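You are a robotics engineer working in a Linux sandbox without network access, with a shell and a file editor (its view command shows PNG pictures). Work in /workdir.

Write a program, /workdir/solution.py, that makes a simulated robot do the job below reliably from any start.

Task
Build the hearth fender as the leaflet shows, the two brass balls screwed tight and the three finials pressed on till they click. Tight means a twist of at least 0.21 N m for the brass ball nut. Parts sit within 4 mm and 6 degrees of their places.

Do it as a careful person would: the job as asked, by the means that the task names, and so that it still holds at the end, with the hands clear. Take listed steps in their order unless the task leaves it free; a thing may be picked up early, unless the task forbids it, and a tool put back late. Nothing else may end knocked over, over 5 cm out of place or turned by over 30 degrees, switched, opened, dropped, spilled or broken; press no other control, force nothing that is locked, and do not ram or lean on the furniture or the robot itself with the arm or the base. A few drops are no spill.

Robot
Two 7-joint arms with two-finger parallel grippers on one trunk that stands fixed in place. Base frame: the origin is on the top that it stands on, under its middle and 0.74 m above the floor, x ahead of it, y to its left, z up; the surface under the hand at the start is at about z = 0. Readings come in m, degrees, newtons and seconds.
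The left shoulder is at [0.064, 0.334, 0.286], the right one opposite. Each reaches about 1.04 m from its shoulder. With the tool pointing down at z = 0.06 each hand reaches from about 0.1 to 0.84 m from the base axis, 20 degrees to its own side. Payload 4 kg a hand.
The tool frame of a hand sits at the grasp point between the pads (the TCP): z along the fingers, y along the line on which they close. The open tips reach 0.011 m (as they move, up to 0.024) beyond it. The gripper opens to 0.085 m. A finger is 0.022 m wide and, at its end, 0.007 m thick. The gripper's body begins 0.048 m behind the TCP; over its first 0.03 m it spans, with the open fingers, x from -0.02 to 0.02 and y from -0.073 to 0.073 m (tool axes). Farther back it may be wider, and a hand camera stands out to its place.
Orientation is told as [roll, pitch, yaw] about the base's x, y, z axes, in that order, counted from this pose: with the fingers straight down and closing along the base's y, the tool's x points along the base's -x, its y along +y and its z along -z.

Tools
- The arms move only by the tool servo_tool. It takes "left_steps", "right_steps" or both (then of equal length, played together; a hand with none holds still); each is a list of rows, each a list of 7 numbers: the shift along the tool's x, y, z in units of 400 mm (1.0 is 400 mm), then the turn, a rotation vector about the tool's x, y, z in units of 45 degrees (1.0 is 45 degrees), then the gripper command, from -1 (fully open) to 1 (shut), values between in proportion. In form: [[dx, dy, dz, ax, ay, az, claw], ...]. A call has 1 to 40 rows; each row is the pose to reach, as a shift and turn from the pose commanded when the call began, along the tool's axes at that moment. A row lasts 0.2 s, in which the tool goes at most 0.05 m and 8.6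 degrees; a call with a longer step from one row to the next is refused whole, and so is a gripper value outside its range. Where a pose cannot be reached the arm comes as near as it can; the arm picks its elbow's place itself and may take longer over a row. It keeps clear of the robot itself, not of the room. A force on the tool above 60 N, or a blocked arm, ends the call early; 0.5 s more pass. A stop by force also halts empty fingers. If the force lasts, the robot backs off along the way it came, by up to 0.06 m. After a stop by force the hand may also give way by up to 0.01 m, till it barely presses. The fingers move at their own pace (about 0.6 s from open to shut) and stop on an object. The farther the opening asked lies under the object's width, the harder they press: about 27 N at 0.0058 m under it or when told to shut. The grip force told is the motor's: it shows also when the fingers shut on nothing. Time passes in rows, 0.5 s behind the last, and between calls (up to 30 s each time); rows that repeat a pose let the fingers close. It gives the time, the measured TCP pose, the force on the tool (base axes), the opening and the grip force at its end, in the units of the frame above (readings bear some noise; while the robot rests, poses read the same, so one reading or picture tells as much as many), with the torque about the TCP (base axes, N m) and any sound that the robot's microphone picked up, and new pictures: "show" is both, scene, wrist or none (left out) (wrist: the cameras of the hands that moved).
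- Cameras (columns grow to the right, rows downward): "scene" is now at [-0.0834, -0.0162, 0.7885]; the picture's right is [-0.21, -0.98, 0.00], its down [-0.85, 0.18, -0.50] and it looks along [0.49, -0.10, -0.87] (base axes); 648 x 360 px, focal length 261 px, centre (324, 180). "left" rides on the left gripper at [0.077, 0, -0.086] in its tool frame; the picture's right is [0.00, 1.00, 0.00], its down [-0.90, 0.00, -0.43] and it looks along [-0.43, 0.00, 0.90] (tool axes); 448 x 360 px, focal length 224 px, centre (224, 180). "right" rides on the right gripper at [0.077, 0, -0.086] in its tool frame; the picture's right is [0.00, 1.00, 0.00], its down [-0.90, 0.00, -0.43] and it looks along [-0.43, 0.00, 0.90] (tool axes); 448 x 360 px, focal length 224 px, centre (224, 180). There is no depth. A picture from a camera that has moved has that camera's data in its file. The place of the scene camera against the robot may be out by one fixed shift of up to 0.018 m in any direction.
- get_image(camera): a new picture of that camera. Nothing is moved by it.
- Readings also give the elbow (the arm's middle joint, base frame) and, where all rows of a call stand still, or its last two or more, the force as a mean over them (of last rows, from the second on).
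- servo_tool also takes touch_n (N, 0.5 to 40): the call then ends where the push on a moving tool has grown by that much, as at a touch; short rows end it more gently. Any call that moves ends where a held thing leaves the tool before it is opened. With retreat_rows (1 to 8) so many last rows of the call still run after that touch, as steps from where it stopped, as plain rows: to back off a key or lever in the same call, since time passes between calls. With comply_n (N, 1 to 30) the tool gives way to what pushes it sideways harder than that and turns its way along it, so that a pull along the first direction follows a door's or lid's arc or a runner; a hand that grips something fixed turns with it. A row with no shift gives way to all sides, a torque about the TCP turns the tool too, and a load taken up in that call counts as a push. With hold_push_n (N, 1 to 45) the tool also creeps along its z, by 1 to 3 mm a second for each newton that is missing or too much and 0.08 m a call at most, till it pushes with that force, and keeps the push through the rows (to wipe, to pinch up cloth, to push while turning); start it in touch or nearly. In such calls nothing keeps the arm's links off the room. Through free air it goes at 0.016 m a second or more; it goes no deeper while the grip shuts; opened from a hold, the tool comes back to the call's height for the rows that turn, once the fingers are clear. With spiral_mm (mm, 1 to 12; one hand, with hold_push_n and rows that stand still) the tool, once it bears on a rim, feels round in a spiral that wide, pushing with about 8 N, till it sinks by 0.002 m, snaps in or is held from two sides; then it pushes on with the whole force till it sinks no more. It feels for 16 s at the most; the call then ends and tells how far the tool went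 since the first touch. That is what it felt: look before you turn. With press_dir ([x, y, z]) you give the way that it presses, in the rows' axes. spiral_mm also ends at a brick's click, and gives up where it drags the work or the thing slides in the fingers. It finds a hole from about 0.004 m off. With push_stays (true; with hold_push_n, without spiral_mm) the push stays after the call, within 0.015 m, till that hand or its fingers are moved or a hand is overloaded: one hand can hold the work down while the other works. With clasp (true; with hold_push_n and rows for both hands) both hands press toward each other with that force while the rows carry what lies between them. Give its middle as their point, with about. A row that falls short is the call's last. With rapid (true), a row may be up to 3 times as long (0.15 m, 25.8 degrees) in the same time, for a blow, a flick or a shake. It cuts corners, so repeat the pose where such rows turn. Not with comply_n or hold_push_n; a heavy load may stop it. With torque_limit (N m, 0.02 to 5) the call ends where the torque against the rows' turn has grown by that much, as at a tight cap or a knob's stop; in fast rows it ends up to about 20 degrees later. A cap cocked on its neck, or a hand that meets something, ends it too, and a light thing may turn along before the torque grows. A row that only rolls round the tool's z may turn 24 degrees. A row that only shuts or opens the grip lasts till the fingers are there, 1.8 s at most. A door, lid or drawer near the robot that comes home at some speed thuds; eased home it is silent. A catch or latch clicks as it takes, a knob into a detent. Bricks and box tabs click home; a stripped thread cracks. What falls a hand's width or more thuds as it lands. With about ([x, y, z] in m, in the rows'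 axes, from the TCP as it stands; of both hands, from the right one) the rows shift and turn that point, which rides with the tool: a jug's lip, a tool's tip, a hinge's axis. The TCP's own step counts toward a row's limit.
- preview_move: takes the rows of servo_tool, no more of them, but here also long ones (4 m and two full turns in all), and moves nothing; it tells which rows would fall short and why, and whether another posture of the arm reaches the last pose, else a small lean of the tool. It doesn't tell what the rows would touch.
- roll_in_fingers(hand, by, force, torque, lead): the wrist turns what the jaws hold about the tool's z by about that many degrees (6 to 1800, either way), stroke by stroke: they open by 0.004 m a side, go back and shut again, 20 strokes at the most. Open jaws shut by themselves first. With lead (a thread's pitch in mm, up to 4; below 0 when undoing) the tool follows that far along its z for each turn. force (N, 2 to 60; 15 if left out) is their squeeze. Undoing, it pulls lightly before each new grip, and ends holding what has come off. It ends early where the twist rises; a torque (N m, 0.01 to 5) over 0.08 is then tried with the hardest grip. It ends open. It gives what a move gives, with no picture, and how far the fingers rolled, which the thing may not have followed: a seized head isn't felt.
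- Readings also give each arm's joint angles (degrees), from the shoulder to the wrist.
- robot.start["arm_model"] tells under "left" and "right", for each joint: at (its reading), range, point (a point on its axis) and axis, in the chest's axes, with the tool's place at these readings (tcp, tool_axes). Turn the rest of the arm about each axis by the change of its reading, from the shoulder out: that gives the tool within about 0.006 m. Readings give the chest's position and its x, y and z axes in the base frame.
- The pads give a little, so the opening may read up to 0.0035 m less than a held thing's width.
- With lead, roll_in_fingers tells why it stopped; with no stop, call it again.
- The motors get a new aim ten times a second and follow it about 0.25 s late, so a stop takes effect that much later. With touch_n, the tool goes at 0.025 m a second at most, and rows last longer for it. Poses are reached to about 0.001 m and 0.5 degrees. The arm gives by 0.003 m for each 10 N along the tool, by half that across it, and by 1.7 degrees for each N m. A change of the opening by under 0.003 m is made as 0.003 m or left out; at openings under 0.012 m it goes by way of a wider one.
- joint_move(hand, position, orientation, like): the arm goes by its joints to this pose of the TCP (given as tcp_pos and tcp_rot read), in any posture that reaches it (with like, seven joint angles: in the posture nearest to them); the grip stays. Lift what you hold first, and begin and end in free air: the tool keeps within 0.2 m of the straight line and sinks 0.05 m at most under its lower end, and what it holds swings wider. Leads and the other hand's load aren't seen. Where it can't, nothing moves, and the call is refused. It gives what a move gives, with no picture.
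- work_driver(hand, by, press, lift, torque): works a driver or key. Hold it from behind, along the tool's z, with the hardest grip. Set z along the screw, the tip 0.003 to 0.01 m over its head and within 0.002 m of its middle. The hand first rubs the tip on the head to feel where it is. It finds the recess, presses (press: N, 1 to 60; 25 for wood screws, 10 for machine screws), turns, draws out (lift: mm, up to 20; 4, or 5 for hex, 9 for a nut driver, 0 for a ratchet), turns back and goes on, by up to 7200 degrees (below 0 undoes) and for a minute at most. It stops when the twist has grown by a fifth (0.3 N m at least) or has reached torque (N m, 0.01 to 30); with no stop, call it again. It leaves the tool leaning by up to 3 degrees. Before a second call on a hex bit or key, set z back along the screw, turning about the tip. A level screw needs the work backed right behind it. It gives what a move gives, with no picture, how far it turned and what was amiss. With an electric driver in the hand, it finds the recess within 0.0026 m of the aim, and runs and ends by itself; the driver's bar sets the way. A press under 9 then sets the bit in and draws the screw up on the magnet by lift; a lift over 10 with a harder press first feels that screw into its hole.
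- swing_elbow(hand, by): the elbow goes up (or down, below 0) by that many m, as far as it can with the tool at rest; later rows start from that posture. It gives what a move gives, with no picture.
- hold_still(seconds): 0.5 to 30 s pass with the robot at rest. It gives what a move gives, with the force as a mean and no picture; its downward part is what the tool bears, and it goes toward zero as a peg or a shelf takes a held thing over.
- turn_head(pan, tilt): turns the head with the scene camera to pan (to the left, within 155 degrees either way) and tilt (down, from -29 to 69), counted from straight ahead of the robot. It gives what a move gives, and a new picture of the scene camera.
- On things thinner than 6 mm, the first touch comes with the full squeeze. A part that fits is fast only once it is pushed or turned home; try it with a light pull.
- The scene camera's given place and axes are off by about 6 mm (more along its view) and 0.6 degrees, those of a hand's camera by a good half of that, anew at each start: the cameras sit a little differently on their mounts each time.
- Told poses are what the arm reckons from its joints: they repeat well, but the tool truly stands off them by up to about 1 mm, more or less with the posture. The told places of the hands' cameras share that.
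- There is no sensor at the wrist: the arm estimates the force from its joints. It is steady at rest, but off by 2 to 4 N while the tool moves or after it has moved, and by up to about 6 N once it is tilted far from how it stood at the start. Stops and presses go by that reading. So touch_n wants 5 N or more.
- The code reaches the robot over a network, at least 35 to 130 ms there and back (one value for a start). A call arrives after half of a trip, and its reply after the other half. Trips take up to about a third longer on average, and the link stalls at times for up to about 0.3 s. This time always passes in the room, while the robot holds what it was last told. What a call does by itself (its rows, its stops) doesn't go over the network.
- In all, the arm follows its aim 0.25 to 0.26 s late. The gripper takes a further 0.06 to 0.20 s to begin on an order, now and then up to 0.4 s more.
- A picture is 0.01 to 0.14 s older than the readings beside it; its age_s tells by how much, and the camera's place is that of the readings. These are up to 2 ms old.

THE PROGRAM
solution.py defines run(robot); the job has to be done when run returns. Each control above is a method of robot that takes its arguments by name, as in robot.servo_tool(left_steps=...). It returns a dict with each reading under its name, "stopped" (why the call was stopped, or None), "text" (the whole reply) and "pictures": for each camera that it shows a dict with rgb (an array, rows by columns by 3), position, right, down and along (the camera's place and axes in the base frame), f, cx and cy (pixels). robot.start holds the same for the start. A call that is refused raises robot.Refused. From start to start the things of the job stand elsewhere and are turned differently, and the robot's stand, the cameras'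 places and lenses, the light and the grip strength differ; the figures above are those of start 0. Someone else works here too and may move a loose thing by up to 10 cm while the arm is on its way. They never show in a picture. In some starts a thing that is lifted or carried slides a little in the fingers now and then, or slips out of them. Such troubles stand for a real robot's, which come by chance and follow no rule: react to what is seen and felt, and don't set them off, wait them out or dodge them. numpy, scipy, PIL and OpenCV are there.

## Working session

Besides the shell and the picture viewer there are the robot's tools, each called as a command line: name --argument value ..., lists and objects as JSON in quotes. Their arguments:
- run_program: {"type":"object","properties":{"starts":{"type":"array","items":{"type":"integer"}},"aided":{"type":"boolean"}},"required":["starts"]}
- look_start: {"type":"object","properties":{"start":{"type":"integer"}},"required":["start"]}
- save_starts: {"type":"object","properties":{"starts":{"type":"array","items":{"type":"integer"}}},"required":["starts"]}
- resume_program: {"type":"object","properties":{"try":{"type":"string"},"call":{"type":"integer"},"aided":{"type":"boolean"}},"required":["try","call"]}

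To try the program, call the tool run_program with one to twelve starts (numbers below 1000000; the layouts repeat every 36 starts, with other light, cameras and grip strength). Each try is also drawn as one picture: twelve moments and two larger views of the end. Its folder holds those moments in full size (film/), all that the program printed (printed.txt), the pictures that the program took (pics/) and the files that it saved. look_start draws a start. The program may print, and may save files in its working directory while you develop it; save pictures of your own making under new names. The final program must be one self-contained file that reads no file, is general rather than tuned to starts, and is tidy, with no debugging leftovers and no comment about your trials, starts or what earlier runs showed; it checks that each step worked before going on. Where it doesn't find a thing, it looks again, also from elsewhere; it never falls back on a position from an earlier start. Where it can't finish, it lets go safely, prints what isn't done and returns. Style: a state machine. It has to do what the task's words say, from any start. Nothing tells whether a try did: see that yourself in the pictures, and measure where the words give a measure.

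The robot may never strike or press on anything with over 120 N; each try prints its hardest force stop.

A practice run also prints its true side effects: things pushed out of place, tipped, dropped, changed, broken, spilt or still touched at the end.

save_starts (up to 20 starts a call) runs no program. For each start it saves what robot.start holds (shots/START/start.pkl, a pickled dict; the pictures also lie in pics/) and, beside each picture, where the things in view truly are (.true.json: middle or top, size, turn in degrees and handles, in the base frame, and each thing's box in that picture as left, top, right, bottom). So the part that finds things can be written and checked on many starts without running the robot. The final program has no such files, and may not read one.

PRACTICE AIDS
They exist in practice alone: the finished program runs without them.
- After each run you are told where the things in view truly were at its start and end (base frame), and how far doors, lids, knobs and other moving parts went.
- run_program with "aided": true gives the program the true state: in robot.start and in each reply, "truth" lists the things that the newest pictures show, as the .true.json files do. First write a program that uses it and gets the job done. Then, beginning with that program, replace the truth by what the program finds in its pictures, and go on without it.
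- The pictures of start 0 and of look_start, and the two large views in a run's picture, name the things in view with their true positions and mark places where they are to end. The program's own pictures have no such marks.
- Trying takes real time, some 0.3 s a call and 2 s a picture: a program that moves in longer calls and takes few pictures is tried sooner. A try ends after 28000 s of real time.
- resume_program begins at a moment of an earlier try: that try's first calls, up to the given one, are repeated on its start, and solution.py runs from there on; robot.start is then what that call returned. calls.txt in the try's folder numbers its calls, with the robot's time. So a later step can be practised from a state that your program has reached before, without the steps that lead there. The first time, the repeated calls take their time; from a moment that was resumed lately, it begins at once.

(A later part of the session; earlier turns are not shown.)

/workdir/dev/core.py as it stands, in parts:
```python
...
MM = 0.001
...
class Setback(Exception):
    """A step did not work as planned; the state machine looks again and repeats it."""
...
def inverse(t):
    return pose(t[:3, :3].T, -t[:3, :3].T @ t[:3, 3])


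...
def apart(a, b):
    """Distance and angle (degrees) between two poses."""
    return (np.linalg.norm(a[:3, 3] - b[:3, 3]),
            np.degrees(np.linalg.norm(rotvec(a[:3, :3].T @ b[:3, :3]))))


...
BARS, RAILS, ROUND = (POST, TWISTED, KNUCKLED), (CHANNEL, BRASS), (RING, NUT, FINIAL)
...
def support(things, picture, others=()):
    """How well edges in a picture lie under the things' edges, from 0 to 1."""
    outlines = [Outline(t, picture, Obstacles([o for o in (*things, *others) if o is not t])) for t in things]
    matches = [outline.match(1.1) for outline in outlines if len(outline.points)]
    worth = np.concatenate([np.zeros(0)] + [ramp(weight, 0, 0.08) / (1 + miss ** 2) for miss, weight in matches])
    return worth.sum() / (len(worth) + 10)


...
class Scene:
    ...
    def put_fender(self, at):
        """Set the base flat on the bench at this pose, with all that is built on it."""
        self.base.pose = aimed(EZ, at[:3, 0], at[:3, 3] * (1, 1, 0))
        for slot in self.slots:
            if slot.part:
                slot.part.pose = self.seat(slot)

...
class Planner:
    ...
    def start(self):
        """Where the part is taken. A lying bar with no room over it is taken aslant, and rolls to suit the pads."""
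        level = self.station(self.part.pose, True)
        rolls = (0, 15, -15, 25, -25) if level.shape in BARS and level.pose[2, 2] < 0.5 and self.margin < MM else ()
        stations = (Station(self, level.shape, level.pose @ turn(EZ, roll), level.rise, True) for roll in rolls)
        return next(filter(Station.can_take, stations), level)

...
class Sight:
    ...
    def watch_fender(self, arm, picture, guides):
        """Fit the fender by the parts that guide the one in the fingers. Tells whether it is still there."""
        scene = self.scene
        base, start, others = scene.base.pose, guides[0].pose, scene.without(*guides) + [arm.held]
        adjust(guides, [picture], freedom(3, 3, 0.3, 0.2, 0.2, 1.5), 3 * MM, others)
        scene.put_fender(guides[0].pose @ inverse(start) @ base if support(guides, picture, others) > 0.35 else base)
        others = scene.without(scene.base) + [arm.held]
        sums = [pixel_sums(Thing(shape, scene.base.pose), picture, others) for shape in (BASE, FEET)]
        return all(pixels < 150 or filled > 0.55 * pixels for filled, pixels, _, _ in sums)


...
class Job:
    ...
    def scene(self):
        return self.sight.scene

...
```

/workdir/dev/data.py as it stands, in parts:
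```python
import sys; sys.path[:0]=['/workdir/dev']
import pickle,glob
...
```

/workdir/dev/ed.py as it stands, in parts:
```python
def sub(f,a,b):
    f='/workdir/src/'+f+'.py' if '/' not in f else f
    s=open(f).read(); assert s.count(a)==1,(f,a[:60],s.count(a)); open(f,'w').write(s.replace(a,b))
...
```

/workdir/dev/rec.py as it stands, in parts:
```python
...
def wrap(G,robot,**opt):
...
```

```bash
cd /workdir && cat src/e_arm.py && cat dev/rec.py && cat dev/ed.py
```

```text
# ----------------------------------------------------------------------------- arms

TOOL_DOWN = np.diag([-1.0, 1.0, -1.0])
CAMERA_MOUNT = pose(np.column_stack([EY, unit((-0.9027, 0, -0.4302)), unit((-0.4302, 0, 0.9027))]),
                    (0.077, 0, -0.086))
HOVERING, PARKED = np.radians([[0, -6, 0, 58, 0, 110, 0], [-20, -20, -22, 60, 0, 60, 0]])
LINK_RADIUS, ELBOW_RADIUS = 0.058, 0.068
ROBOT_MARGIN, WIDE, NARROW, TIGHT = 0.02, 0.038, 0.018, 0.005
# Ways round a thing: the tool goes up, toward the shoulder and aside, and the first joint swings the elbow round.
DETOURS = [(0.07, 0, 0, 0), (0.15, 0, 0, 0), (0.26, 0, 0, 0), (0.08, 0.08, 0, 0), (0.2, 0.15, 0, 0), (0.12, -0.12, 0, 0),
           (0.07, 0, 0.1, 0), (0.07, 0, -0.1, 0), (0.1, 0, 0, 0.8), (0.1, 0, 0, -0.8)]


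class Room:
    """What a moving arm has to keep clear of; the other arm counts as parked unless its posture is given."""

    def __init__(self, arm, things, scene=None, other_posture=PARKED):
        self.things, self.scene = Obstacles([*things, MAST, *(scene.bench.walls if scene else ())]), scene
        self.body = Obstacles([HEAD] + arm.other.body(other_posture))
        self.column, self.mast = Obstacles(arm.body(arm.q)[:1]), Obstacles([MAST])

    def clearance(self, centres, radii, of_links=False):
        free = np.minimum(self.things.clearance(centres, radii), (centres[..., 2] - radii).min(1) + 3 * MM)
        for body in (self.body, self.mast if of_links else self.column):
            free = np.minimum(free, body.clearance(centres, radii, 0.04 + ROBOT_MARGIN) - ROBOT_MARGIN)
        return np.minimum(free, self.scene.clutter.clearance(centres, radii)) if self.scene else free

    def screens(self, eye, point):
        return (any(solids.hides(eye, point[None]).any() for solids in (self.things, self.body, self.column))
                or self.scene.clutter.clearance(np.linspace(point, eye, 20)[None], 0.008)[0] < 0)

    def around(self, spheres, poses):
        return self.clearance(carry(np.array(poses), spheres[:, :3]), spheres[:, 3])


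class Arm:
    """One arm: its readings, its plans in joint space and its moves."""

    def __init__(self, link, side):
        self.link, self.side, self.other = link, side, None
        start = link.reply
        self.chain = Chain(start["arm_model"][side],
                           pose(np.array(start["chest axes"]).T, start["chest position"]))
        self.camera = Camera()
        self.opening = FULL_GAP
        self.load = None            # the thing in the fingers, with its pose in the tool frame

    def reading(self, name):
        return np.array(self.link.reply[f"{self.side}_{name}"], float)

    @property
    def tool(self):
        turned = Rotation.from_euler("xyz", self.reading("tcp_rot"), degrees=True).as_matrix()
        return pose(turned @ TOOL_DOWN, self.reading("tcp_pos"))

    @property
    def q(self):
        return np.radians(self.reading("joint angles"))

    @property
    def gap(self):
        return float(np.clip(self.reading("finger_gap"), 0, FULL_GAP))

    @property
    def held(self):
        return Thing(self.load.shape, self.tool @ self.load.pose)

    def body(self, q):
        """Column, upper arm, forearm and hand in a posture."""
        tools, points, _ = self.chain.forward(q[None])
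        shoulder, elbow, wrist = points[0, [1, 3, 5]] / MM
        links = [strut(self.chain.shoulder / MM * (1, 1, 0), self.chain.shoulder / MM + 50 * EZ, 50)]
        links += [strut(a - 45 * unit(b - a), b + 45 * unit(b - a), LINK_RADIUS / MM)
                  for a, b in ((shoulder, elbow), (elbow, wrist))]
        return ([Thing(Shape("link", None, [link]), np.eye(4)) for link in links]
                + [Thing(hand_shape(round(FULL_GAP / MM)), tools[0])])

    def in_own_picture(self):
        solids = hand_shape(round(self.gap / MM)).solids
        return self.body(self.q)[:3] + [Thing(Shape("fingers", None, solids[:2] + solids[6:]), self.tool)]

    # ---- planning

    def link_clearance(self, q, room):
        """The free room around upper arm and forearm, and between upper arm and hand."""
        tools, points, _ = self.chain.forward(q)
        shoulder, elbow, wrist = (points[:, j, None] for j in (1, 3, 5))
        shares = np.linspace(0, 1, 7)[:, None]
        upper, fore = shoulder + shares * (elbow - shoulder), elbow + shares * (wrist - elbow)
        radii = np.where(np.arange(11) == 4, ELBOW_RADIUS, LINK_RADIUS)
        free = room.clearance(np.hstack([upper[:, 2:], fore[:, 1:]]), radii, of_links=True)
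        hand = carry(tools, [(0, 0, -0.2), (0.05, 0, -0.15), (0.05, 0, -0.09), (0, 0, -0.06)])
        folded = np.linalg.norm(hand[:, :, None] - upper[:, None], axis=-1).min((1, 2)) - 0.125
        return np.minimum(free, folded)

    def postures_along(self, poses, room):
        """Postures at the first pose from which the arm follows all of them, the best first; and its cost."""
        first = self.chain.postures(poses[0])
        q = first = first[first[:, 5] > 0]
        cost = np.zeros(len(q))
        for target in poses:
            if not len(q):
                break
            moved, reached = self.chain.follow(q, target, 3)
            slack, free = np.degrees(self.chain.slack(moved)), self.link_clearance(moved, room)
            good = reached & (slack > 4) & (free > 0.012) & (np.abs(moved - q).max(1) < 0.6)
            strain = np.maximum(0, 1 - slack / 20) + np.maximum(0, 1 - free / 0.04)
            first, q, cost = first[good], moved[good], np.maximum(cost, strain)[good]
        if not len(q):
            return q, np.inf
        elbow = self.chain.forward(q)[1][:, 3] - self.chain.shoulder
        cost = cost + 2.5 * (0.42 - elbow[:, 2]) + 0.25 * np.abs(first[:, [2, 4]]).sum(1)
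        cost = cost + 0.1 * np.abs(first - self.q).max(1)
        return first[np.argsort(cost)], cost.min()

    def spheres(self):
        """The hand and its load, each as spheres in the tool frame."""
        groups = [hand_shape(round(self.gap / MM)).spheres]
        if self.load:
            load = self.load.shape.spheres
            groups.append(np.column_stack([carry(self.load.pose, load[:, :3]), load[:, 3]]))
        return groups

    def waypoints(self, goal):
        """The present posture, the goal, and postures by way of which one may be reached from the other."""
        nodes = [self.q, goal, HOVERING, (self.q + goal) / 2]
        for q in (nodes[0], nodes[1], nodes[3]):
            tool = self.chain.forward(q[None])[0][0]
            inward = unit((self.chain.shoulder - tool[:3, 3]) * (1, 1, 0))
            for rise, pull, aside, swing in DETOURS:
                target = shift(*(rise * EZ + pull * inward + aside * np.cross(inward, EZ))) @ tool
                raised, reached = self.chain.follow(q[None] + swing * np.eye(7)[0], target, 7)
                if reached[0] and self.chain.slack(raised)[0] > 0.03:
                    nodes.append(raised[0])
            nodes += [np.array([q[0], lean, 0, 0.9, *q[4:]]) for lean in (0, 0.3)]
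        for swing in (-0.7, 0.7):
            nodes += [np.array([swing, *HOVERING[1:6], roll]) for roll in (self.q[6], goal[6])]
        return np.array(nodes)

    def route(self, goal, room, margin):
        """Postures on the way to the goal, with free straight moves in joint space between them."""
        groups = self.spheres()
        margins = np.array([0.55 * margin, margin, max(margin, 0.028)][:1 + len(groups)])

        def clearance(q):
            poses = self.chain.forward(q)[0]
            return np.column_stack([self.link_clearance(q, room), *(room.around(group, poses) for group in groups)])

        nodes = self.waypoints(goal)
        tools, free = self.chain.forward(nodes)[0], clearance(nodes)

        def is_free(a, b):
            span = np.abs(nodes[b] - nodes[a]).max()
            length = max(span * 0.35, np.linalg.norm(tools[b, :3, 3] - tools[a, :3, 3]))
            shares = np.linspace(0, 1, int(length / 0.02) + 3)[1:-1, None]
            widening = 5 * margins * length
            need = np.minimum(free[a] + widening * shares, free[b] + widening * (1 - shares))
            need, way = np.minimum(need - MM, margins), nodes[a] + shares * (nodes[b] - nodes[a])
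            return all((clearance(way[k::3]) >= need[k::3]).all() for k in range(min(3, len(way))))

        usable = [k for k in range(1, len(nodes)) if k == 1 or (free[k] > margins).all()]
        tipping = angle(tools[:, None, 2, :3], tools[:2, 2, :3]).min(1) / 15 * bool(self.load)
        effort = np.abs(nodes[:, None] - nodes).max(-1) + 0.3 + tipping
        queue, done = [(0.0, 0.0, (0,))], set()
        while queue:
            _, spent, way = heapq.heappop(queue)
            last = way[-1]
            if last in done or (len(way) > 1 and not is_free(way[-2], last)):
                continue
            if last == 1:
                return nodes[list(way[1:])]
            done.add(last)
            for k in usable:
                total = spent + effort[last, k]
                heapq.heappush(queue, (total + (k != 1) * effort[k, 1], total, way + (k,)))
        return None

    # ---- moving

    def travel(self, postures, room, margins=(WIDE, NARROW)):
        """Go to one of these postures, in short legs where it is narrow. Tells whether there was a way."""
        for goal, margin in itertools.product(postures[:8], margins):
            way = self.route(goal, room, margin)
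            if way is not None and all(self.jump(q, 75 if margin == WIDE else 22) for q in way):
                return True
        return False

    def jump(self, goal, leg, halvings=5):
        """Move by the joints, at most so many degrees at a time, so that the robot takes the straight way."""
        span = np.degrees(np.abs(goal - self.q))
        if span.max() < 0.3:
            return True
        if span[:6].max() < leg:
            tool = self.chain.forward(goal[None])[0][0]
            angles = Rotation.from_matrix(tool[:3, :3] @ TOOL_DOWN).as_euler("xyz", degrees=True)
            with contextlib.suppress(self.link.refused):
                reply = self.link.call("joint_move", hand=self.side, position=tool[:3, 3].tolist(),
                                       orientation=angles.tolist(), like=np.degrees(goal).tolist())
                if reply["stopped"]:
                    raise Setback(f"the {self.side} arm was stopped on its way: {reply['stopped']}")
                return apart(self.tool, tool)[0] < 0.01
        return (halvings > 0 and span.max() > 10
                and self.jump((self.q + goal) / 2, leg, halvings - 1) and self.jump(goal, leg, halvings - 1))

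    def rows(self, poses):
        here, claw = inverse(self.tool), float(np.clip(1 - 2 * self.opening / FULL_GAP, -1, 1))
        steps = [here @ target for target in poses]
        return {self.side + "_steps": [[*(s[:3, 3] / 0.4).tolist(), *(rotvec(s[:3, :3]) / (np.pi / 4)).tolist(), claw]
                                       for s in steps]}

    def play(self, poses, **options):
        return self.link.call("servo_tool", **self.rows(poses), **options)

    def glide(self, target, step=0.02, rest=0, **options):
        """Move the tool on a straight line and stay there for some rows. Tells whether nothing stopped it."""
        poses = line(self.tool, target, step) + [target] * rest
        return not any(self.play(poses[k:k + 40], **options)["stopped"] for k in range(0, len(poses), 40))

    def rub(self, force, shifts, **options):
        """Push straight down with a force, and shift the tool sideways by each of some vectors meanwhile."""
        here = self.tool
        self.play([shift(*way[:2]) @ here for way in shifts], hold_push_n=force, press_dir=(-here[2, :3]).tolist(), **options)

    def press(self, force, rows=5, **options):
        self.rub(force, np.zeros((rows, 3)), **options)

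    def ease(self):
        """Take back a push, which would drive the hand down once the fingers open."""
        if self.reading("contact_force")[2] > 7:
            self.press(3, 3)

    def can_glide(self, *targets):
        """Whether the robot itself finds these poses in reach, one after the other."""
        reply = self.link.ask("preview_move", **self.rows(targets))
        return "fall short" not in reply["text"]

    def set_fingers(self, opening):
        self.opening = float(np.clip(opening, 0, FULL_GAP))
        if abs(self.gap - self.opening) > 2 * MM:
            self.play([self.tool] * 2)


class Link:
    """The robot's controls, with the newest readings and what was heard."""

    def __init__(self, robot):
        self.robot, self.refused, self.reply = robot, robot.Refused, robot.start
        self.sounds = ""

    def ask(self, control, **arguments):
        return getattr(self.robot, control)(**arguments)

    def call(self, control, **arguments):
        self.reply = self.ask(control, **arguments)
        self.sounds += " ".join(row for row in self.reply["text"].splitlines() if row.startswith("heard"))
        return self.reply
"""Development wrapper: records every call, logs states and fits, saves overlays."""
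import pickle,time,os,sys,traceback,gzip,json
import numpy as np, cv2
def wrap(G,robot,**opt):
    log=open('log.txt','w'); rec=open('rec.pkl','wb'); n=[0]; t0=time.time()
    def L(*a): print(*a,file=log,flush=True)
    def r3(v,k=4): return np.round(np.asarray(v,float),k).tolist()
    if opt.get('before'):
        for k,c,a,r in opt['before']: pickle.dump((c,a,r) if k else r,rec); n[0]=k
    else: pickle.dump(robot.start,rec)
    G['LOG']=L
    Link=G['Link']; ask=Link.ask; state={}
    def ask2(self,control,**k):
        n[0]+=1
        try: r=ask(self,control,**k)
        except self.refused as e:
            L('  #%d'%n[0],control,'REFUSED',str(e)[:200]); pickle.dump((control,k,str(e)),rec); raise
        pickle.dump((control,k,dict(r)),rec); rec.flush()
        if r.get('truth'): state['truth']=r['truth']
        side=k.get('hand') or k.get('camera') or ('left' if 'left_steps' in k else 'right')
        ex=' / '.join(l for l in r['text'].split('\n') if not l.startswith(('left','right','time','chest','head','picture')))
        ex=ex.replace('the force on the tool changed by as much as was asked','TOUCH').replace("; the commanded pose now lies on the row's line, as far along as the tool got",'')[:200]
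        if control=='get_image': L('  #%d pic'%n[0],side)
        elif side+'_tcp_pos' in r and control!='turn_head':
            L('  #%d'%n[0],control[:5],side[0],'t%.0f'%r['time'],r[side+'_tcp_pos'],r[side+'_tcp_rot'],'F',r[side+'_contact_force'],'g',r[side+'_finger_gap'],{a:b for a,b in k.items() if a in('touch_n','hold_push_n','spiral_mm')} or '',ex)
        elif 'fall short' in r['text']: L('  #%d'%n[0],control,ex)
        return r
    Link.ask=ask2
    Pic=G['Picture']; init=Pic.__init__
    def init2(self,*a,**k): init(self,*a,**k); self.n=n[0]
    Pic.__init__=init2
    os.makedirs('ov',exist_ok=True); cv2.setNumThreads(1); G['print']=lambda *a:L('PRINT',*a)
    import tempfile,functools
    def spill(a):
        m=np.memmap(tempfile.TemporaryFile(dir='/tmp'),a.dtype,'w+',shape=a.shape); m[:]=a; return np.asarray(m)
    def spill_all(d):
        m=spill(np.stack(list(d.values()))); return dict(zip(d,m))
    for nm,how in(('colour',spill),('tones',spill_all)):
        prop=functools.cached_property(lambda self,f=getattr(Pic,nm).func,how=how:how(f(self))); prop.__set_name__(Pic,nm); setattr(Pic,nm,prop)
    def overlay(tag,p,things,others):
        im=cv2.resize(np.uint8(255*(p.rgb/255)**0.7),None,fx=2,fy=2,interpolation=cv2.INTER_CUBIC)
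        for t in things:
            o=G['Outline'](t,p,G['Obstacles']([x for x in (*things,*others) if x is not t]))
            for (u,v),k in zip((p.project(G['carry'](t.pose,o.points))+0.5)*2-0.5,o.outer):
                cv2.circle(im,(int(u*4),int(v*4)),2,(255,0,0) if k else (0,255,0),-1,shift=2)
        cv2.imwrite('ov/%04d_%s.jpg'%(p.n,tag),im[:,:,::-1])
    def terr(t):
        c=[np.array(x['centre']) for x in state.get('truth',[]) if t.shape.name in x['name']]
        return '' if not c else 'err '+str(r3(min((t.middle-x for x in c),key=np.linalg.norm)*1000,1))
    def desc(t): return '%s %s z%s %.2f'%(t.shape.name,r3(t.middle,3),r3(t.pose[:3,2],2),t.score)
    def delta(a,b): d=G['inverse'](a)@b; return '%s %s'%(r3(d[:3,3]*1000,1),r3(np.degrees(G['rotvec'](d[:3,:3])),1))
    Job,Sight,Scene=G['Job'],G['Sight'],G['Scene']
    def snapshot(job,name):
        s=job.scene
        if s and s.things:
            pickle.dump(dict(n=n[0],name=name,things=[(t.shape.name,t.pose,t.score) for t in s.things],slots=[s.things.index(x.part) if x.part else None for x in s.slots],
                clutter=np.float32(s.clutter.points),bench=(s.bench.axes,s.bench.low,s.bench.high,len(s.bench.walls)),cams={a.side:(a.camera.error,a.camera.bench_colour()) for a in job.arms},out=[a.side for a in job.sight.out]),gzip.open('snap_%04d.pkl'%n[0],'wb',1))
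    for name in 'begin survey choose study approach grip lift bring put_aside align insert thread withdraw screw unscrew click set_down tip_over release verify recover look_again'.split():
        def make(name,f):
            def g(self):
                L('==',name,'cpu %.0f real %.0f'%(time.process_time(),time.time()-t0))
                state['job']=self
                if time.time()-t0>opt.get('limit',2400) or state.get('setbacks',0)>opt.get('setbacks',8): raise TimeoutError('dev limit')
                if name=='choose':
                    snapshot(self,name)
                    if opt.get('stop') and opt['stop'](self): return None
                if name=='approach': planned=self.move.part.pose
                looked=bool(self.suspects)
                try: r=f(self)
                except G['Setback'] as e: L('!! SETBACK',e); state['setbacks']=state.get('setbacks',0)+1; raise
                finally:
                    if name=='approach' and 'pic' in state:
                        t=self.move.part; p=state.pop('pic'); overlay('pre',p,[t],self.scene.things)
                        L('  pre',desc(t),'support',r3(G['support']([t],p,self.scene.things),2),'like',r3(G['likeness'](t,[p],self.scene.things),2),'moved',delta(planned,t.pose),terr(t),r3(list(G['kind_evidence'](t,[p],self.scene.without(t,*self.scene.of(G['RACK']))).values()),2) if t.shape in G['BARS'] else '')
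                if (name=='survey' or name=='look_again' and looked) and self.scene:
                    for t in self.scene.without(*self.scene.mounted): L('   ',desc(t))
                    L('    clutter',len(self.scene.clutter.points),'cams',[delta(np.eye(4),a.camera.error) for a in self.arms])
                if name=='choose' and r==self.approach:
                    m=self.move; L('  move',desc(m.part),m.arm.side,'to',('slot %d'%self.scene.slots.index(m.slot)) if m.slot else r3(m.goal[:3,3],3),'cost %.1f'%m.cost,'grip',r3(m.grip[:3,3],3),'lean %.0f'%G['angle'](m.pick.poses[1][:3,2],[0,0,-1]),'open',m.pick.opening)
                    state.pop('pic',None)
                if name=='bring' and self.put: L('  put lean %.0f cost %.1f'%(G['angle'](self.put.poses[1][:3,2],[0,0,-1]),self.put.cost))
                if name in('insert','click','screw') and self.move.arm.load: L('  height %.1f'%(self.height()*1000))
                return r
            return g
        if hasattr(Job,name): setattr(Job,name,make(name,getattr(Job,name)))
    def patch(cls,name):
        def deco(g):
            f=getattr(cls,name); setattr(cls,name,lambda self,*a,**k:g(f,self,*a,**k))
        return deco
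    @patch(Sight,'picture')
    def _(f,self,*a,**k): state['pic']=p=f(self,*a,**k); return p
    def true_off(arm):
        h=arm.held; c=[x for x in state.get('truth',[]) if h.shape.name in x['name']]
        if not c: return None,None
        x=min(c,key=lambda x:np.linalg.norm(h.middle-x['centre']))
        if np.linalg.norm(h.middle-x['centre'])>0.06: return None,None
        return arm.tool[:3,:3].T@(x['centre']-h.middle),x
    def note(arm,tag):
        e,x=true_off(arm)
        if e is not None: L('  TRUE',tag,arm.load.shape.name,'in tool',r3(e*1000,1),'tilt',x['tilt'],'believed %.0f'%G['angle'](arm.held.pose[:3,2],[0,0,1]),'gap',arm.gap)
        return e
    def keep(kind,arm,p,**more):
        s=state['job'].scene
        pickle.dump(dict(kind=kind,n=p.n,side=arm.side,tool=arm.tool,gap=arm.gap,load=arm.load and (arm.load.shape.name,arm.load.pose),truth=state.get('truth'),
            things=[(t.shape.name,t.pose) for t in s.things],slots=[s.things.index(x.part) if x.part else None for x in s.slots],q=[a.q for a in state['job'].arms],
            error=arm.camera.error,colour=arm.camera.bench_colour(),**more),cases); cases.flush()
    cases=open('cases.pkl','wb')
    @patch(Sight,'fit_load')
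    def _(f,self,arm,p):
        keep('load',arm,p); e=note(arm,'side')
        if opt.get('true_load') and e is not None and np.hypot(e[0],e[2])>0.004:
            L('  AID: load corrected'); sh=arm.load.shape; mid=G['carry'](arm.load.pose,sh.middle); ax=arm.load.pose[:3,2]
            across=np.cross([0,1,0],ax); lever=mid@ax
            if sh in G['BARS'] and abs(lever)>0.02: arm.load.pose=G['shift'](*ax*(e@ax))@G['turn']([0,1,0],np.degrees(e@across/lever))@arm.load.pose
            else: arm.load.pose=G['shift'](e[0],0,e[2])@arm.load.pose
        a=arm.load.pose; s=f(self,arm,p); h=arm.held; overlay('load',p,[h],self.scene.things)
        L('  load','mid',r3((G['carry'](arm.load.pose,h.shape.middle)-G['carry'](a,h.shape.middle))*1000,1),'rot',r3(np.degrees(G['rotvec'](arm.load.pose[:3,:3]@a[:3,:3].T)),1),terr(h)); return s
    if opt.get('true_load'):
        for nm in('lift','release','screw','click'):
            def make2(nm,f):
                def g(self):
                    arm=self.move.arm; keep('before '+nm,arm,self.sight.picture(arm)); note(arm,'before '+nm); r=f(self)
                    if nm=='lift': keep('lifted',arm,self.sight.picture(arm)); note(arm,'lifted')
                    return r
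                return g
            setattr(Job,nm,make2(nm,getattr(Job,nm)))
    @patch(Sight,'watch_fender')
    def _(f,self,arm,p,guides):
        keep('fender',arm,p); note(arm,'over'); a=self.scene.base.pose; s=f(self,arm,p,guides); others=self.scene.without(*guides)+[arm.held]; overlay('fender',p,guides+[arm.held],others)
        L('  fender',s,r3(G['support'](guides,p,others),2),delta(a,self.scene.base.pose),terr(self.scene.base)); return s
    @patch(Scene,'sits')
    def _(f,self,slot,pics,**k):
        s=f(self,slot,pics,**k); overlay('sits',pics[-1],[slot.part],self.things); keep('sits',state['job'].arms[0],pics[0],pics=[p.n for p in pics],slot=self.slots.index(slot),errors=[a.camera.error for a in state['job'].arms],colours=[a.camera.bench_colour() for a in state['job'].arms])
        L('  sits',self.slots.index(slot),s,r3(G['likeness'](slot.part,pics,self.things),2),terr(slot.part)); return s
    try: opt.get('make',Job)(robot).run()
    except TimeoutError: L('DEV LIMIT'); print('dev limit')
    except Exception:
        L(traceback.format_exc()); print(traceback.format_exc()[-400:])
    import resource
    s=state['job'].scene; print('placed',sum(x.part is not None for x in s.slots) if s else 0,'setbacks',state.get('setbacks',0),end=' ')
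    print('cpu %.0f real %.0f calls %d mem %d'%(time.process_time(),time.time()-t0,n[0],resource.getrusage(0).ru_maxrss/1024))
def sub(f,a,b):
    f='/workdir/src/'+f+'.py' if '/' not in f else f
    s=open(f).read(); assert s.count(a)==1,(f,a[:60],s.count(a)); open(f,'w').write(s.replace(a,b))
def between(f,a,b,new):
    f='/workdir/src/'+f+'.py' if '/' not in f else f
    s=open(f).read(); i=s.index(a); j=s.index(b,i+1) if b else len(s); open(f,'w').write(s[:i]+new+s[j:])
```

```bash
cd /workdir && cat src/f_plans.py && cat src/d_scene.py
```

```text
# ----------------------------------------------------------------------------- plans

APPROACH, TIP_ROOM = 0.07, 1.5 * MM
FROM_ABOVE = pose(TOOL_DOWN)
BALANCE = 92 * MM       # a bar's centre of mass, over its foot


@functools.cache
def twins(shape):
    """The turns that leave a part looking the same."""
    if shape in RAILS:
        turns = [np.eye(4), turn(EZ, 180)]
        return np.array(turns + [t @ shift(z=RAIL_THICKNESS) @ turn(EX, 180) for t in turns if shape is BRASS])
    turns = [turn(EZ, a) for a in range(0, 360, 90 if shape in BARS else 15)]
    return np.array(turns + [t @ turn(EX, 180) for t in turns if shape is RING])


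def levelled(shape, at):
    """The pose of a lying part, rolled about its axis till its y axis is level."""
    if shape in RAILS or abs(at[2, 2]) > 0.97:
        return at
    return aimed(at[:3, 2], -EZ, at[:3, 3])


class Hold:
    """A way to hold a part: the point between the pads with the tool's axes, and how deep it lies in the fingers."""

    def __init__(self, frame, width, depth, cost, lever=0.0):
        self.frame, self.width, self.depth, self.cost, self.lever = frame, width * MM, depth * MM, cost, lever
        self.tool = frame @ shift(z=self.depth - tip_reach(self.width))

    def clears(self, shape):
        """Whether only the pads touch the part."""
        hand = Obstacles([Thing(hand_shape(round(self.width / MM) + 3), self.tool)])
        return hand.clearance(shape.spheres[None, :, :3], shape.spheres[:, 3])[0] > 0


@functools.cache
def holds(shape):
    def leaning(x, z, *leans):
        return [(shift(x * MM, 0, z * MM) @ turn(EY, lean) @ FROM_ABOVE, abs(lean))
                for lean in sorted({*leans, *(-np.array(leans))})]

    some = 0, 15, 25, 35, 45, 55, 65
    if shape in BARS:
        spots = [(160, 19, 0), (166, 12, 0.2), (140, 14, 0.3), (90 if shape is POST else 115, 11, 0.5), (42, 11, 2)]
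        ways = [Hold(frame, 12, depth, cost, abs(z * MM - BALANCE))
                for z, depth, cost in spots for frame, _ in leaning(0, z, *some, 75, 90, 110)]
    elif shape in RAILS:
        ways = [Hold(frame, 26 if shape is CHANNEL else 24, 6, abs(x) / 30 + lean / 20)
                for x in (0, 15, -15, 30, -30) for frame, lean in leaning(x, 7, *some[:4])]
    elif shape is RING:
        ways = [Hold(turn(EX, 90) @ shift(z=RING_RADIUS) @ FROM_ABOVE, 12, depth, cost)
                for depth, cost in ((24, 0), (14, 0.4))]
        ways += [Hold(frame, 47, 8, 1) for frame, _ in leaning(0, 3, *some, 75, 90)]
    else:
        height, width, depth = (BALL_MIDDLE, 31, 10) if shape is NUT else (BUD_BELLY, 24, 8)
        ways = [Hold(frame, width, depth, 0) for frame, _ in leaning(0, height / MM, *some, 75, 90, 115, 135)]
    return [hold for hold in ways if hold.clears(shape)]


def awkwardness(tools):
    """The cost of leaning a tool, and of tilting the line on which its fingers close."""
    lean, tilt = angle(tools[..., :3, 2], -EZ), np.abs(tools[..., 2, 1])
    return np.where((lean < 93) & (tilt < 0.75), (lean / 48) ** 2 + 5 * tilt, np.inf)


def off_the_bench(tool, width):
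    """The tool, raised in the plane between its fingers where their tips would meet the bench."""
    side, up = width / 2 + 14 * MM, EZ - tool[2, 1] * tool[:3, 1]
    corners = list(itertools.product((-11 * MM, 11 * MM), (-side, side), [tip_reach(width)]))
    return shift(*up / up[2] * max(0.0, TIP_ROOM - carry(tool, corners)[:, 2].min())) @ tool


class Reach:
    """The straight stretches of an arm from free air to a part and back, with the fingers' opening."""

    def __init__(self, arm, poses, postures, opening, cost):
        self.arm, self.poses, self.postures, self.opening, self.cost = arm, poses, postures, opening, cost


class Station:
    """A pose of a part, from which it is lifted by rise or to which it is lowered, maybe from aside."""

    def __init__(self, planner, shape, at, rise, taking, aside=0.0):
        self.planner, self.shape, self.pose, self.rise, self.taking = planner, shape, at, rise, taking
        self.aside, self.reaches = aside, {}

    def grips(self):
        """The ways to take the part here, the easiest first: (cost, hold, tool in the part's frame)."""
        found, lying = [], np.hypot(*self.pose[:2, 2])
        for hold in (h for h in holds(self.shape) if h.lever * lying < 0.052):
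            tools = self.pose @ twins(self.shape) @ hold.tool
            for tool, cost in zip(tools, awkwardness(tools)):
                if cost < 4:
                    raised = off_the_bench(tool, hold.width)
                    bite = hold.depth + (raised - tool)[:3, 3] @ tool[:3, 2]
                    if bite > 2.5 * MM and raised[2, 3] - tool[2, 3] < 8 * MM:
                        cost += hold.cost + 40 * hold.lever * lying + max(0, 1 - bite / (5 * MM))
                        found.append((cost, hold, inverse(self.pose) @ raised))
        return sorted(found, key=lambda grip: grip[0])

    def reach(self, arm, tool, width):
        key = arm.side, np.round(tool[:3] * 2000).astype(int).tobytes()
        if key not in self.reaches:
            self.reaches[key] = self.solve(arm, tool, width)
        return self.reaches[key]

    def solve(self, arm, tool, width):
        """Near the end of the arm's reach the stretches are cut short."""
        back = APPROACH if arm.chain.spans(tool @ shift(z=-APPROACH - 0.01)) else 0.03
        rise = self.rise if arm.chain.spans(shift(z=self.rise + 0.01) @ tool) else self.rise - 0.015
        top = shift(*rise * EZ + self.aside) @ tool
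        poses = [tool @ shift(z=-back), tool, top][::1 if self.taking else -1]
        if not all(arm.chain.spans(p) for p in poses) or self.planner.shuns(arm, tool):
            return None
        room, need = self.planner.rooms[arm], self.planner.margin
        upward = [between(tool, top, z / rise) for z in (0, 0.012, 0.028, *np.arange(0.05, rise, 0.03))]
        backward = [tool @ shift(z=-z) for z in np.minimum((0, 0.012, 0.028, 0.048, APPROACH), back)]
        shut = room.around(hand_shape(round(width / MM)).spheres, upward).min()
        openings = []
        for k, play in enumerate(((24, 14, 8) if self.taking else (16, 8)) if shut > need else ()):
            free = min(shut, room.around(hand_shape(round(width / MM) + play).spheres, backward).min())
            if free > need:
                openings.append((0.3 * k + max(0, 1 - free / (8 * MM)), width + play * MM))
        if not openings:
            return None
        way = poses[:1] + [p for a, b in zip(poses, poses[1:]) for p in line(a, b, 0.08)]
        postures, strain = arm.postures_along(way, room)
        if not len(postures):
            return None
        cost, opening = min(openings)
        return Reach(arm, poses, postures, opening, cost + strain + (back < APPROACH or rise < self.rise))

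    def can_take(self):
        return any(self.reach(arm, self.pose @ grip, hold.width)
                   for _, hold, grip in self.grips for arm in self.planner.arms)

    def leaving(self, arm, grip, width, limit=np.inf):
        """The best reach that leaves the part here, held with this tool pose in its frame: (cost, reach, twin)."""
        tools, best = self.pose @ twins(self.shape) @ grip, None
        costs = awkwardness(tools)
        for k in np.argsort(costs):
            if not costs[k] < limit:
                break
            reach = self.reach(arm, tools[k], width)
            if reach and costs[k] + reach.cost < limit:
                best = costs[k] + reach.cost, reach, twins(self.shape)[k]
                limit = best[0] - 0.1
        return best


class Move:
    """A part's way from where it lies to a goal, which is a slot of the fender or a place to regrip it."""

    def __init__(self, part, hold, grip, pick, start, goal, slot, cost):
        self.part, self.hold, self.grip, self.pick, self.arm = part, hold, grip, pick, pick.arm
        self.start, self.goal, self.slot, self.cost, self.tries = start, goal, slot, cost, 0

    @property
    def is_held(self):
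        return -5 * MM < self.arm.gap - self.hold.width < 6 * MM

    @property
    def entry(self):
        """So high over its goal the part meets what it goes into or onto."""
        in_rack = self.part.shape in BARS and self.goal[2, 2] > 0.9
        return self.slot.entry if self.slot else (RACK_TOP - RACK_FLOOR) * in_rack


class Planner:
    """Plans the moves of one part, with a margin around the hand. It avoids the reaches that have failed."""

    def __init__(self, scene, arms, part, failed, margin=3 * MM):
        self.scene, self.arms, self.part, self.failed, self.margin = scene, arms, part, failed, margin
        self.others = scene.without(part)
        self.rooms = {arm: Room(arm, self.others, scene) for arm in arms}

    def shuns(self, arm, tool):
        return any(other is arm and np.less(apart(tool, at), (0.01, 8)).all() for other, at in self.failed)

    def station(self, at, taking):
        """A pose on the bench, in the bar block or on the fender."""
        shape, base = self.part.shape, self.scene.base
        rise = 0.07 if shape in BARS and at[2, 2] > 0.9 else 0.055
        if (np.abs(carry(inverse(base.pose) @ at, shape.middle)[:2]) < (0.145, 0.016)).all():
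            rise = max(rise, PIN_TOP + 0.03 - carry(at, shape.vertices)[:, 2].min())
        return Station(self, shape, levelled(shape, at), rise, taking)

    def start(self):
        """Where the part is taken. A lying bar with no room over it is taken aslant, and rolls to suit the pads."""
        level = self.station(self.part.pose, True)
        rolls = (0, 15, -15, 25, -25) if level.shape in BARS and level.pose[2, 2] < 0.5 and self.margin < MM else ()
        stations = (Station(self, level.shape, level.pose @ turn(EZ, roll), level.rise, True) for roll in rolls)
        return next(filter(Station.can_take, stations), level)

    def seat(self, slot):
        return Station(self, slot.shape, self.scene.seat(slot), slot.rise, False)

    @staticmethod
    def suits(slot, hold):
        """Nuts are turned about the tool's axis; rings go between the bars only when held by their faces."""
        if slot.shape is NUT:
            return hold.frame[2, 2] < -0.999
        return slot.shape is not RING or hold.width < 0.02

    def transfer(self, start, end, slot=None, limit=9.0):
        """The best move between two stations."""
        grips = [(cost + awkwardness(end.pose @ twins(end.shape) @ grip).min(), cost, hold, grip)
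                 for cost, hold, grip in start.grips if slot is None or self.suits(slot, hold)]
        best = None
        for least, cost, hold, grip in sorted(grips, key=lambda g: g[0]):
            if least + 0.8 > limit:
                break
            for arm in self.arms:
                pick = start.reach(arm, start.pose @ grip, hold.width)
                put = pick and end.leaving(arm, grip, hold.width, limit - cost - pick.cost)
                if put:
                    limit = cost + pick.cost + put[0]
                    best = Move(self.part, hold, grip, pick, start.pose, end.pose, slot, limit)
        return best

    def free_spots(self):
        """Roomy places on the bench that lie well for both arms, or for one of them."""
        grid = np.stack(np.meshgrid(np.arange(0.1, 0.8, 0.025), np.arange(-0.7, 0.7, 0.025), 0.0), -1).reshape(-1, 3)
        grid = grid[self.scene.bench.contains(grid, 0.08)]
        stalks = grid[:, None] + np.outer((0.015, 0.06, 0.12), EZ)
        free = np.minimum(Obstacles(self.others + [MAST]).clearance(stalks, np.zeros(3), 0.1),
                          self.scene.clutter.clearance(stalks, np.zeros(3), 0.1))
        stretch = [np.abs(np.linalg.norm((grid - arm.chain.shoulder)[:, :2], axis=1) - 0.47) for arm in self.arms]
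        costs, spots = [np.where(free > 0.04, s - 2 * free, np.inf) for s in (np.max(stretch, 0), *stretch)], []
        for cost in costs * 4:
            if np.isfinite(cost.min()):
                spots.append(grid[cost.argmin()])
                for other in costs:
                    other[np.linalg.norm(grid - spots[-1], axis=1) < 0.07] = np.inf
        return spots

    def resting_places(self, any_way=False):
        """Groups of poses in which the part can be set down."""
        shape = self.part.shape
        if shape in BARS:
            holes = [Thing(shape, rack.pose @ shift(x * MM, 0, RACK_FLOOR))
                     for rack in self.scene.of(RACK) for x in RACK_PLACES]
            yield [hole.pose for hole in holes if not blockers(hole, 0.07, self.scene.loose(), self.part)]
        steady = [rest for rest in rests(shape) if (shape not in BARS or rest[2, 2] < 0.5)]
        room = self.rooms[self.arms[0]]
        for spot in self.free_spots():
            poses = [shift(*spot) @ turn(EZ, yaw) @ rest for rest in steady[:2 if shape is FINIAL or any_way else 1]
                     for yaw in range(0, 360, 30 if abs(rest[2, 2]) < 0.9 or shape in RAILS else 360)]
            lifted = [shift(z=0.02) @ at for at in poses]
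            yield [at for at, free in zip(poses, room.around(shape.spheres, lifted))
                   if free > 0.015 and self.scene.bench.contains(carry(at, shape.vertices), 0.04).all()]

    def tipping(self, hold):
        """A bench pose to which the upright bar in the fingers can be tipped over its foot, and the reach for it."""
        arm, shape, pivot = self.arms[0], self.part.shape, inverse(hold.tool) @ hold.frame
        swivelled = max((pivot @ turn(EY, degrees) @ inverse(pivot) @ arm.load.pose for degrees in (90, -90)),
                        key=lambda load: load[2, 2])
        length = np.linalg.norm((arm.load.pose - pivot)[:3, 3])
        for at in (p for places in self.resting_places() for p in places if p[2, 2] < 0.5):
            over = shift(z=hold.depth) @ levelled(shape, at)        # the finger tips stand out under the bar
            station = Station(self, shape, over, length + 0.02, False, -length * at[:3, 2])
            found = station.leaving(arm, inverse(swivelled), hold.width, 5)
            if found:
                return at, found[1]
        return None, None

    def direct(self, slot):
        return self.transfer(self.start, self.seat(slot), slot)

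    def by_regrip(self, slot):
        """The first of two moves, between which the part is set down. Without a slot, a move out of the way."""
        seat, best, limit = slot and self.seat(slot), None, 16.0
        for places in self.resting_places(any_way=not slot) if self.start.can_take() else ():
            for at in (p for p in places if not np.less(apart(p, self.part.pose), (0.06, 20 if slot else 200)).all()):
                second = seat and self.transfer(self.station(at, True), seat, slot, min(7.0, limit - 2))
                rest = second.cost if second else 0
                first = (second or not slot) and self.transfer(self.start, self.station(at, False), None, limit - rest)
                if first:
                    best, limit = first, first.cost + rest
            if best:
                break
        return best


def blockers(thing, rise, loose, itself):
    """The loose parts that a thing would meet on its way straight up."""
    way = np.array([shift(z=z) @ thing.pose for z in np.arange(0.01, rise, 0.008)])
    spheres = thing.shape.spheres
    return [other for other in loose if other is not itself
            and Obstacles([other]).clearance(carry(way, spheres[:, :3]), spheres[:, 3]).min() < -3 * MM]


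def viewpoints(arm, room, target, distance, taken, steep, across, best_dip):
    """Postures from which the hand's camera sees a point, the best first; they differ from the camera poses taken.

    With steep, the distance is the camera's height, and it looks straight down or else aslant along across.
    """
    options = []
    for azimuth, dip in itertools.product(range(0, 360, 30), (90, 72, 55, 108, 125) if steep else (80, 60, 45, 110)):
        cos, sin = np.cos(np.radians(dip)), np.sin(np.radians(dip))
        view, down = cos * heading(azimuth) - sin * EZ, sin * heading(azimuth) + cos * EZ
        camera = aimed(view, np.cross(down, view), target - view * distance / (sin if steep else 1)) @ turn(EX, -14)
        tool = camera @ inverse(CAMERA_MOUNT)
        if not arm.chain.spans(tool) or room.around(arm.spheres()[0], [tool])[0] < 0.025:
            continue
        postures, cost = arm.postures_along([tool], room)
        if len(postures):
            cost += 0.4 * np.abs(postures[0] - arm.q).max()
            if steep:
                cost += abs(90 - dip) / 15 if across is None else 12 * max(0, 0.48 - abs(view @ across))
            else:
                cost += abs(dip - best_dip) / 40 + 4 * room.screens(camera[:3, 3], target - 0.03 * view)
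            for other in taken:
                cost += 3 * max(0, 1 - angle(view, target - other[:3, 3]) / 45)
                cost += 2 * max(0, 1 - apart(camera, other)[1] / 100)
            options.append((cost, len(options), postures[0]))
    return [(cost, q) for cost, _, q in sorted(options)]
# ----------------------------------------------------------------------------- the fender and the scene

PIN_TOP = SOCKET_FLOOR + BAR_LENGTH
CHANNEL_SEAT, BRASS_SEAT = SOCKET_FLOOR + COLLAR, SOCKET_FLOOR + SHOULDER


class Slot:
    """The place of one part in the fender."""

    def __init__(self, step, shape, x, z, lowest=0.0):
        self.step, self.shape, self.part = step, shape, None
        self.at = shift(x * MM, 0, z) @ turn(EX, 90 * (shape is RING))
        self.entry = (BASE_TOP if shape in BARS else PIN_TOP) - z + lowest     # over its seat, it meets the fender here
        self.rise = PIN_TOP - z + lowest + 0.03                                # and is well clear of all of it here


def fender_slots():
    """The steps of the leaflet."""
    top = BRASS_SEAT + RAIL_THICKNESS
    return ([Slot(2, POST, x, SOCKET_FLOOR) for x in (-120, 120)]
            + [Slot(3, KNUCKLED if x == 0 else TWISTED, x, SOCKET_FLOOR) for x in (0, -60, 60)]
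            + [Slot(4, CHANNEL, 0, CHANNEL_SEAT)]
            + [Slot(5, RING, x, CHANNEL_SEAT + RAIL_THICKNESS + RING_RADIUS, RING_RADIUS) for x in (-30, 30, -90, 90)]
            + [Slot(6, BRASS, 0, BRASS_SEAT)]
            + [Slot(7, NUT, x, top) for x in (-120, 120)]
            + [Slot(8, FINIAL, x, top) for x in (0, -60, 60)])


class Scene:
    """What is known to be where. A part in the fingers is not among its things."""

    def __init__(self, bench):
        self.bench, self.things, self.clutter = bench, [], Clutter()
        self.slots, self.phantoms = fender_slots(), []

    def of(self, *shapes):
        return [thing for thing in self.things if thing.shape in shapes]

    def without(self, *things):
        return [thing for thing in self.things if thing not in things]

    @property
    def base(self):
        return self.of(BASE)[0]

    @property
    def mounted(self):
        return [slot.part for slot in self.slots if slot.part]

    @property
    def next_slots(self):
        """The open slots of the leaflet's first unfinished step."""
        open_slots = [slot for slot in self.slots if slot.part is None]
        return [slot for slot in open_slots if slot.step == open_slots[0].step]

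    def loose(self, *shapes):
        return [thing for thing in self.of(*(shapes or PARTS)) if thing not in self.mounted]

    def missing(self, shape):
        return {**FIXTURES, **PARTS}[shape] - len(self.of(shape))

    def seat(self, slot):
        return self.base.pose @ slot.at

    def is_on(self, part, slot):
        """Whether a part has been left on its way down into a slot."""
        seated = Thing(slot.shape, self.seat(slot))
        way = part.middle - seated.middle
        return (part.shape is slot.shape and np.hypot(*way[:2]) < 7 * MM and way[2] > -5 * MM
                and min(apart(seated.pose @ twin, part.pose)[1] for twin in twins(part.shape)) < 12)

    def put_fender(self, at):
        """Set the base flat on the bench at this pose, with all that is built on it."""
        self.base.pose = aimed(EZ, at[:3, 0], at[:3, 3] * (1, 1, 0))
        for slot in self.slots:
            if slot.part:
                slot.part.pose = self.seat(slot)

    def mount(self, slot, part):
        slot.part, part.pose = part, self.seat(slot)
        self.things.append(part)

    def doubt(self, thing):
        """Another job's hardware lies beyond the bar block; the bench's edge or a close look may speak against a thing."""
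        doubt = 0.4 * sum(p.shape is thing.shape and np.linalg.norm(p.middle - thing.middle) < 0.012
                          for p in self.phantoms)
        doubt += 0.3 * (not self.bench.contains(thing.middle, 0.04))
        doubt += 0.3 * (thing.shape in PARTS and np.hypot(*thing.middle[:2]) > 1.0)
        if thing.shape in ROUND and self.of(RACK):
            way = (self.of(RACK)[0].middle - self.base.middle) * (1, 1, 0)
            doubt += 0.25 * ((thing.middle - self.base.middle) @ way > way @ way)
        return doubt

    def search(self, shapes, pictures, low=(-0.15, -0.95), high=(1.15, 0.9), least=SURE):
        """Add what the pictures show of the missing things of these shapes."""
        for shape in shapes:
            if self.missing(shape):
                field = Field(shape.tone, pictures, self.things, self.bench, low, high)
                self.things += discover(shape, self.missing(shape), field, pictures, self.things, self.doubt,
                                        least if shape in PARTS else SURE / 2)

    def search_slots(self, pictures):
        """Add the missing parts that have been left in or over their slots."""
        for slot in self.next_slots:
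            if self.missing(slot.shape):
                trials = [Thing(slot.shape, shift(z=z) @ self.seat(slot)) for z in np.arange(0, slot.entry + 0.01, 0.008)]
                views = best_views(trials[0], pictures, 4)
                part = max(trials, key=lambda trial: np.subtract(*likeness(trial, views, self.things)))
                if examine(part, views, self.things) > SURE and not overlaps(part, self.loose()):
                    self.things.append(part)

    def read_rack(self, pictures):
        """Tell anew which bars stand in the block, if the pictures show that."""
        for rack in self.of(RACK):
            views = side_views(rack, pictures)
            if views:
                self.things = [thing for thing in self.things if not self.stands_in_rack(thing)]
                self.things += bars_in_rack(rack, {kind: self.missing(kind) for kind in BARS}, views, self.things)

    def stands_in_rack(self, thing):
        return thing.shape in BARS and thing.pose[2, 2] > 0.95 and any(
            rack.shape.distance(carry(inverse(rack.pose), thing.pose[None, :3, 3]))[0] < 0 for rack in self.of(RACK))

    def in_doubt(self, part):
        """Whether a part is poorly seen, lies on something or lies among unknown things."""
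        if self.stands_in_rack(part):
            return False
        spheres = part.shape.spheres
        crowded = self.clutter.clearance(carry(part.pose[None], spheres[:, :3]), spheres[:, 3])[0] < 0.02
        return crowded or part.score < (0.6 if part.shape in RAILS else 0.85) or nearest_rest(part)[1] > MM

    def sits(self, slot, pictures, benefit=-5):
        """Whether the pictures show a slot's part in its place."""
        trial, others = Thing(slot.shape, self.seat(slot)), self.without(slot.part)
        adjust([trial], pictures, freedom(2, 2, 2, 3, 3, 4 if slot.shape is RING else 1), 2.5 * MM, others)
        return (np.linalg.norm(trial.middle - slot.part.middle) < 4.5 * MM
                and angle(trial.pose[:3, 2], slot.part.pose[:3, 2]) < 6
                and fills(trial, pictures, others, benefit) and kind_of(trial, pictures, others) is slot.shape)

    def review(self, pictures):
        """Fit the known things anew where the pictures show them well, and forget those that are gone."""
        standing = [thing for thing in self.things if self.stands_in_rack(thing)]
        for thing in self.without(self.base, *self.mounted, *standing):
            views, before = best_views(thing, pictures, 4), thing.pose
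            if agreement(thing, views, self.things)[1] < 1.2:
                continue
            riders = standing if thing.shape is RACK else []
            if examine(thing, views, self.things) < (SURE if thing.shape in PARTS else SURE / 2):
                self.things = self.without(thing, *riders)
                if thing.shape in PARTS and thing.score < SURE / 2:
                    self.phantoms.append(thing)
            for bar in riders:
                bar.pose = thing.pose @ inverse(before) @ bar.pose
```

```bash
cd /workdir && cat > /tmp/w/e1.py <<'EOF'
import sys; sys.path.insert(0,'/workdir/dev')
from ed import *
sub('g_sight','''        scene.put_fender(guides[0].pose @ inverse(start) @ base if support(guides, picture, others) > 0.35 else base)
''','''        is_borne_out = support(guides, picture, others) > min(0.3 + 0.06 * apart(start, guides[0].pose)[0] / MM, 0.7)
        scene.put_fender(guides[0].pose @ inverse(start) @ base if is_borne_out else base)
''')
EOF
python3 /tmp/w/e1.py
cat > dev/x_inj.py <<'EOF'
def run(robot):
    import sys,os; sys.path.insert(0,'/workdir/dev')
    import rec
    here=os.getcwd()
    print(here)
    tcp=robot.start['left_tcp_pos']
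    class J(Job):
        done=0
        def insert(self):
            m=self.move
            want=INJECT(robot)
            if want is not None and m.slot and m.part.shape in BARS and not J.done and m.part.shape is want:
                J.done=1; m.tries=2
                raise Setback("INJECTED")
            return super().insert()
    rec.wrap(globals(),robot,limit=6000,setbacks=14,make=J)
def INJECT(robot):
    import pickle,os
    k=tuple(np.round(robot.start['left_tcp_pos'],3))+tuple(np.round(robot.start['right_tcp_pos'],3))
    return None
EOF
ls runs | tail -15; ls runs/020_start108 | head -30; head -c 600 runs/020_start108/printed.txt; ls shots | head -50
```

```text
018_start68
019_start68
020_start108
020_start113
020_start114
020_start116
020_start117
020_start121
020_start125
020_start129
020_start131
020_start136
020_start137
020_start141
021_start121
calls.txt
cases.pkl
film
film.png
log.txt
ov
printed.txt
rec.pkl
snap_0077.pkl
snap_0111.pkl
snap_0145.pkl
snap_0172.pkl
snap_0206.pkl
snap_0240.pkl
snap_0274.pkl
snap_0305.pkl
snap_0336.pkl
snap_0370.pkl
snap_0411.pkl
snap_0441.pkl
snap_0476.pkl
snap_0505.pkl
snap_0517.pkl
snap_0543.pkl
snap_0572.pkl
snap_0596.pkl
snap_0624.pkl
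snap_0651.pkl
snap_0680.pkl
snap_0689.pkl
placed 16 setbacks 0 cpu 118 real 2979 calls 720 mem 425
0
1
10
11
12
13
14
15
16
17
18
19
2
20
21
22
23
24
25
26
27
28
29
3
30
31
32
33
34
35
4
5
6
7
8
9
```

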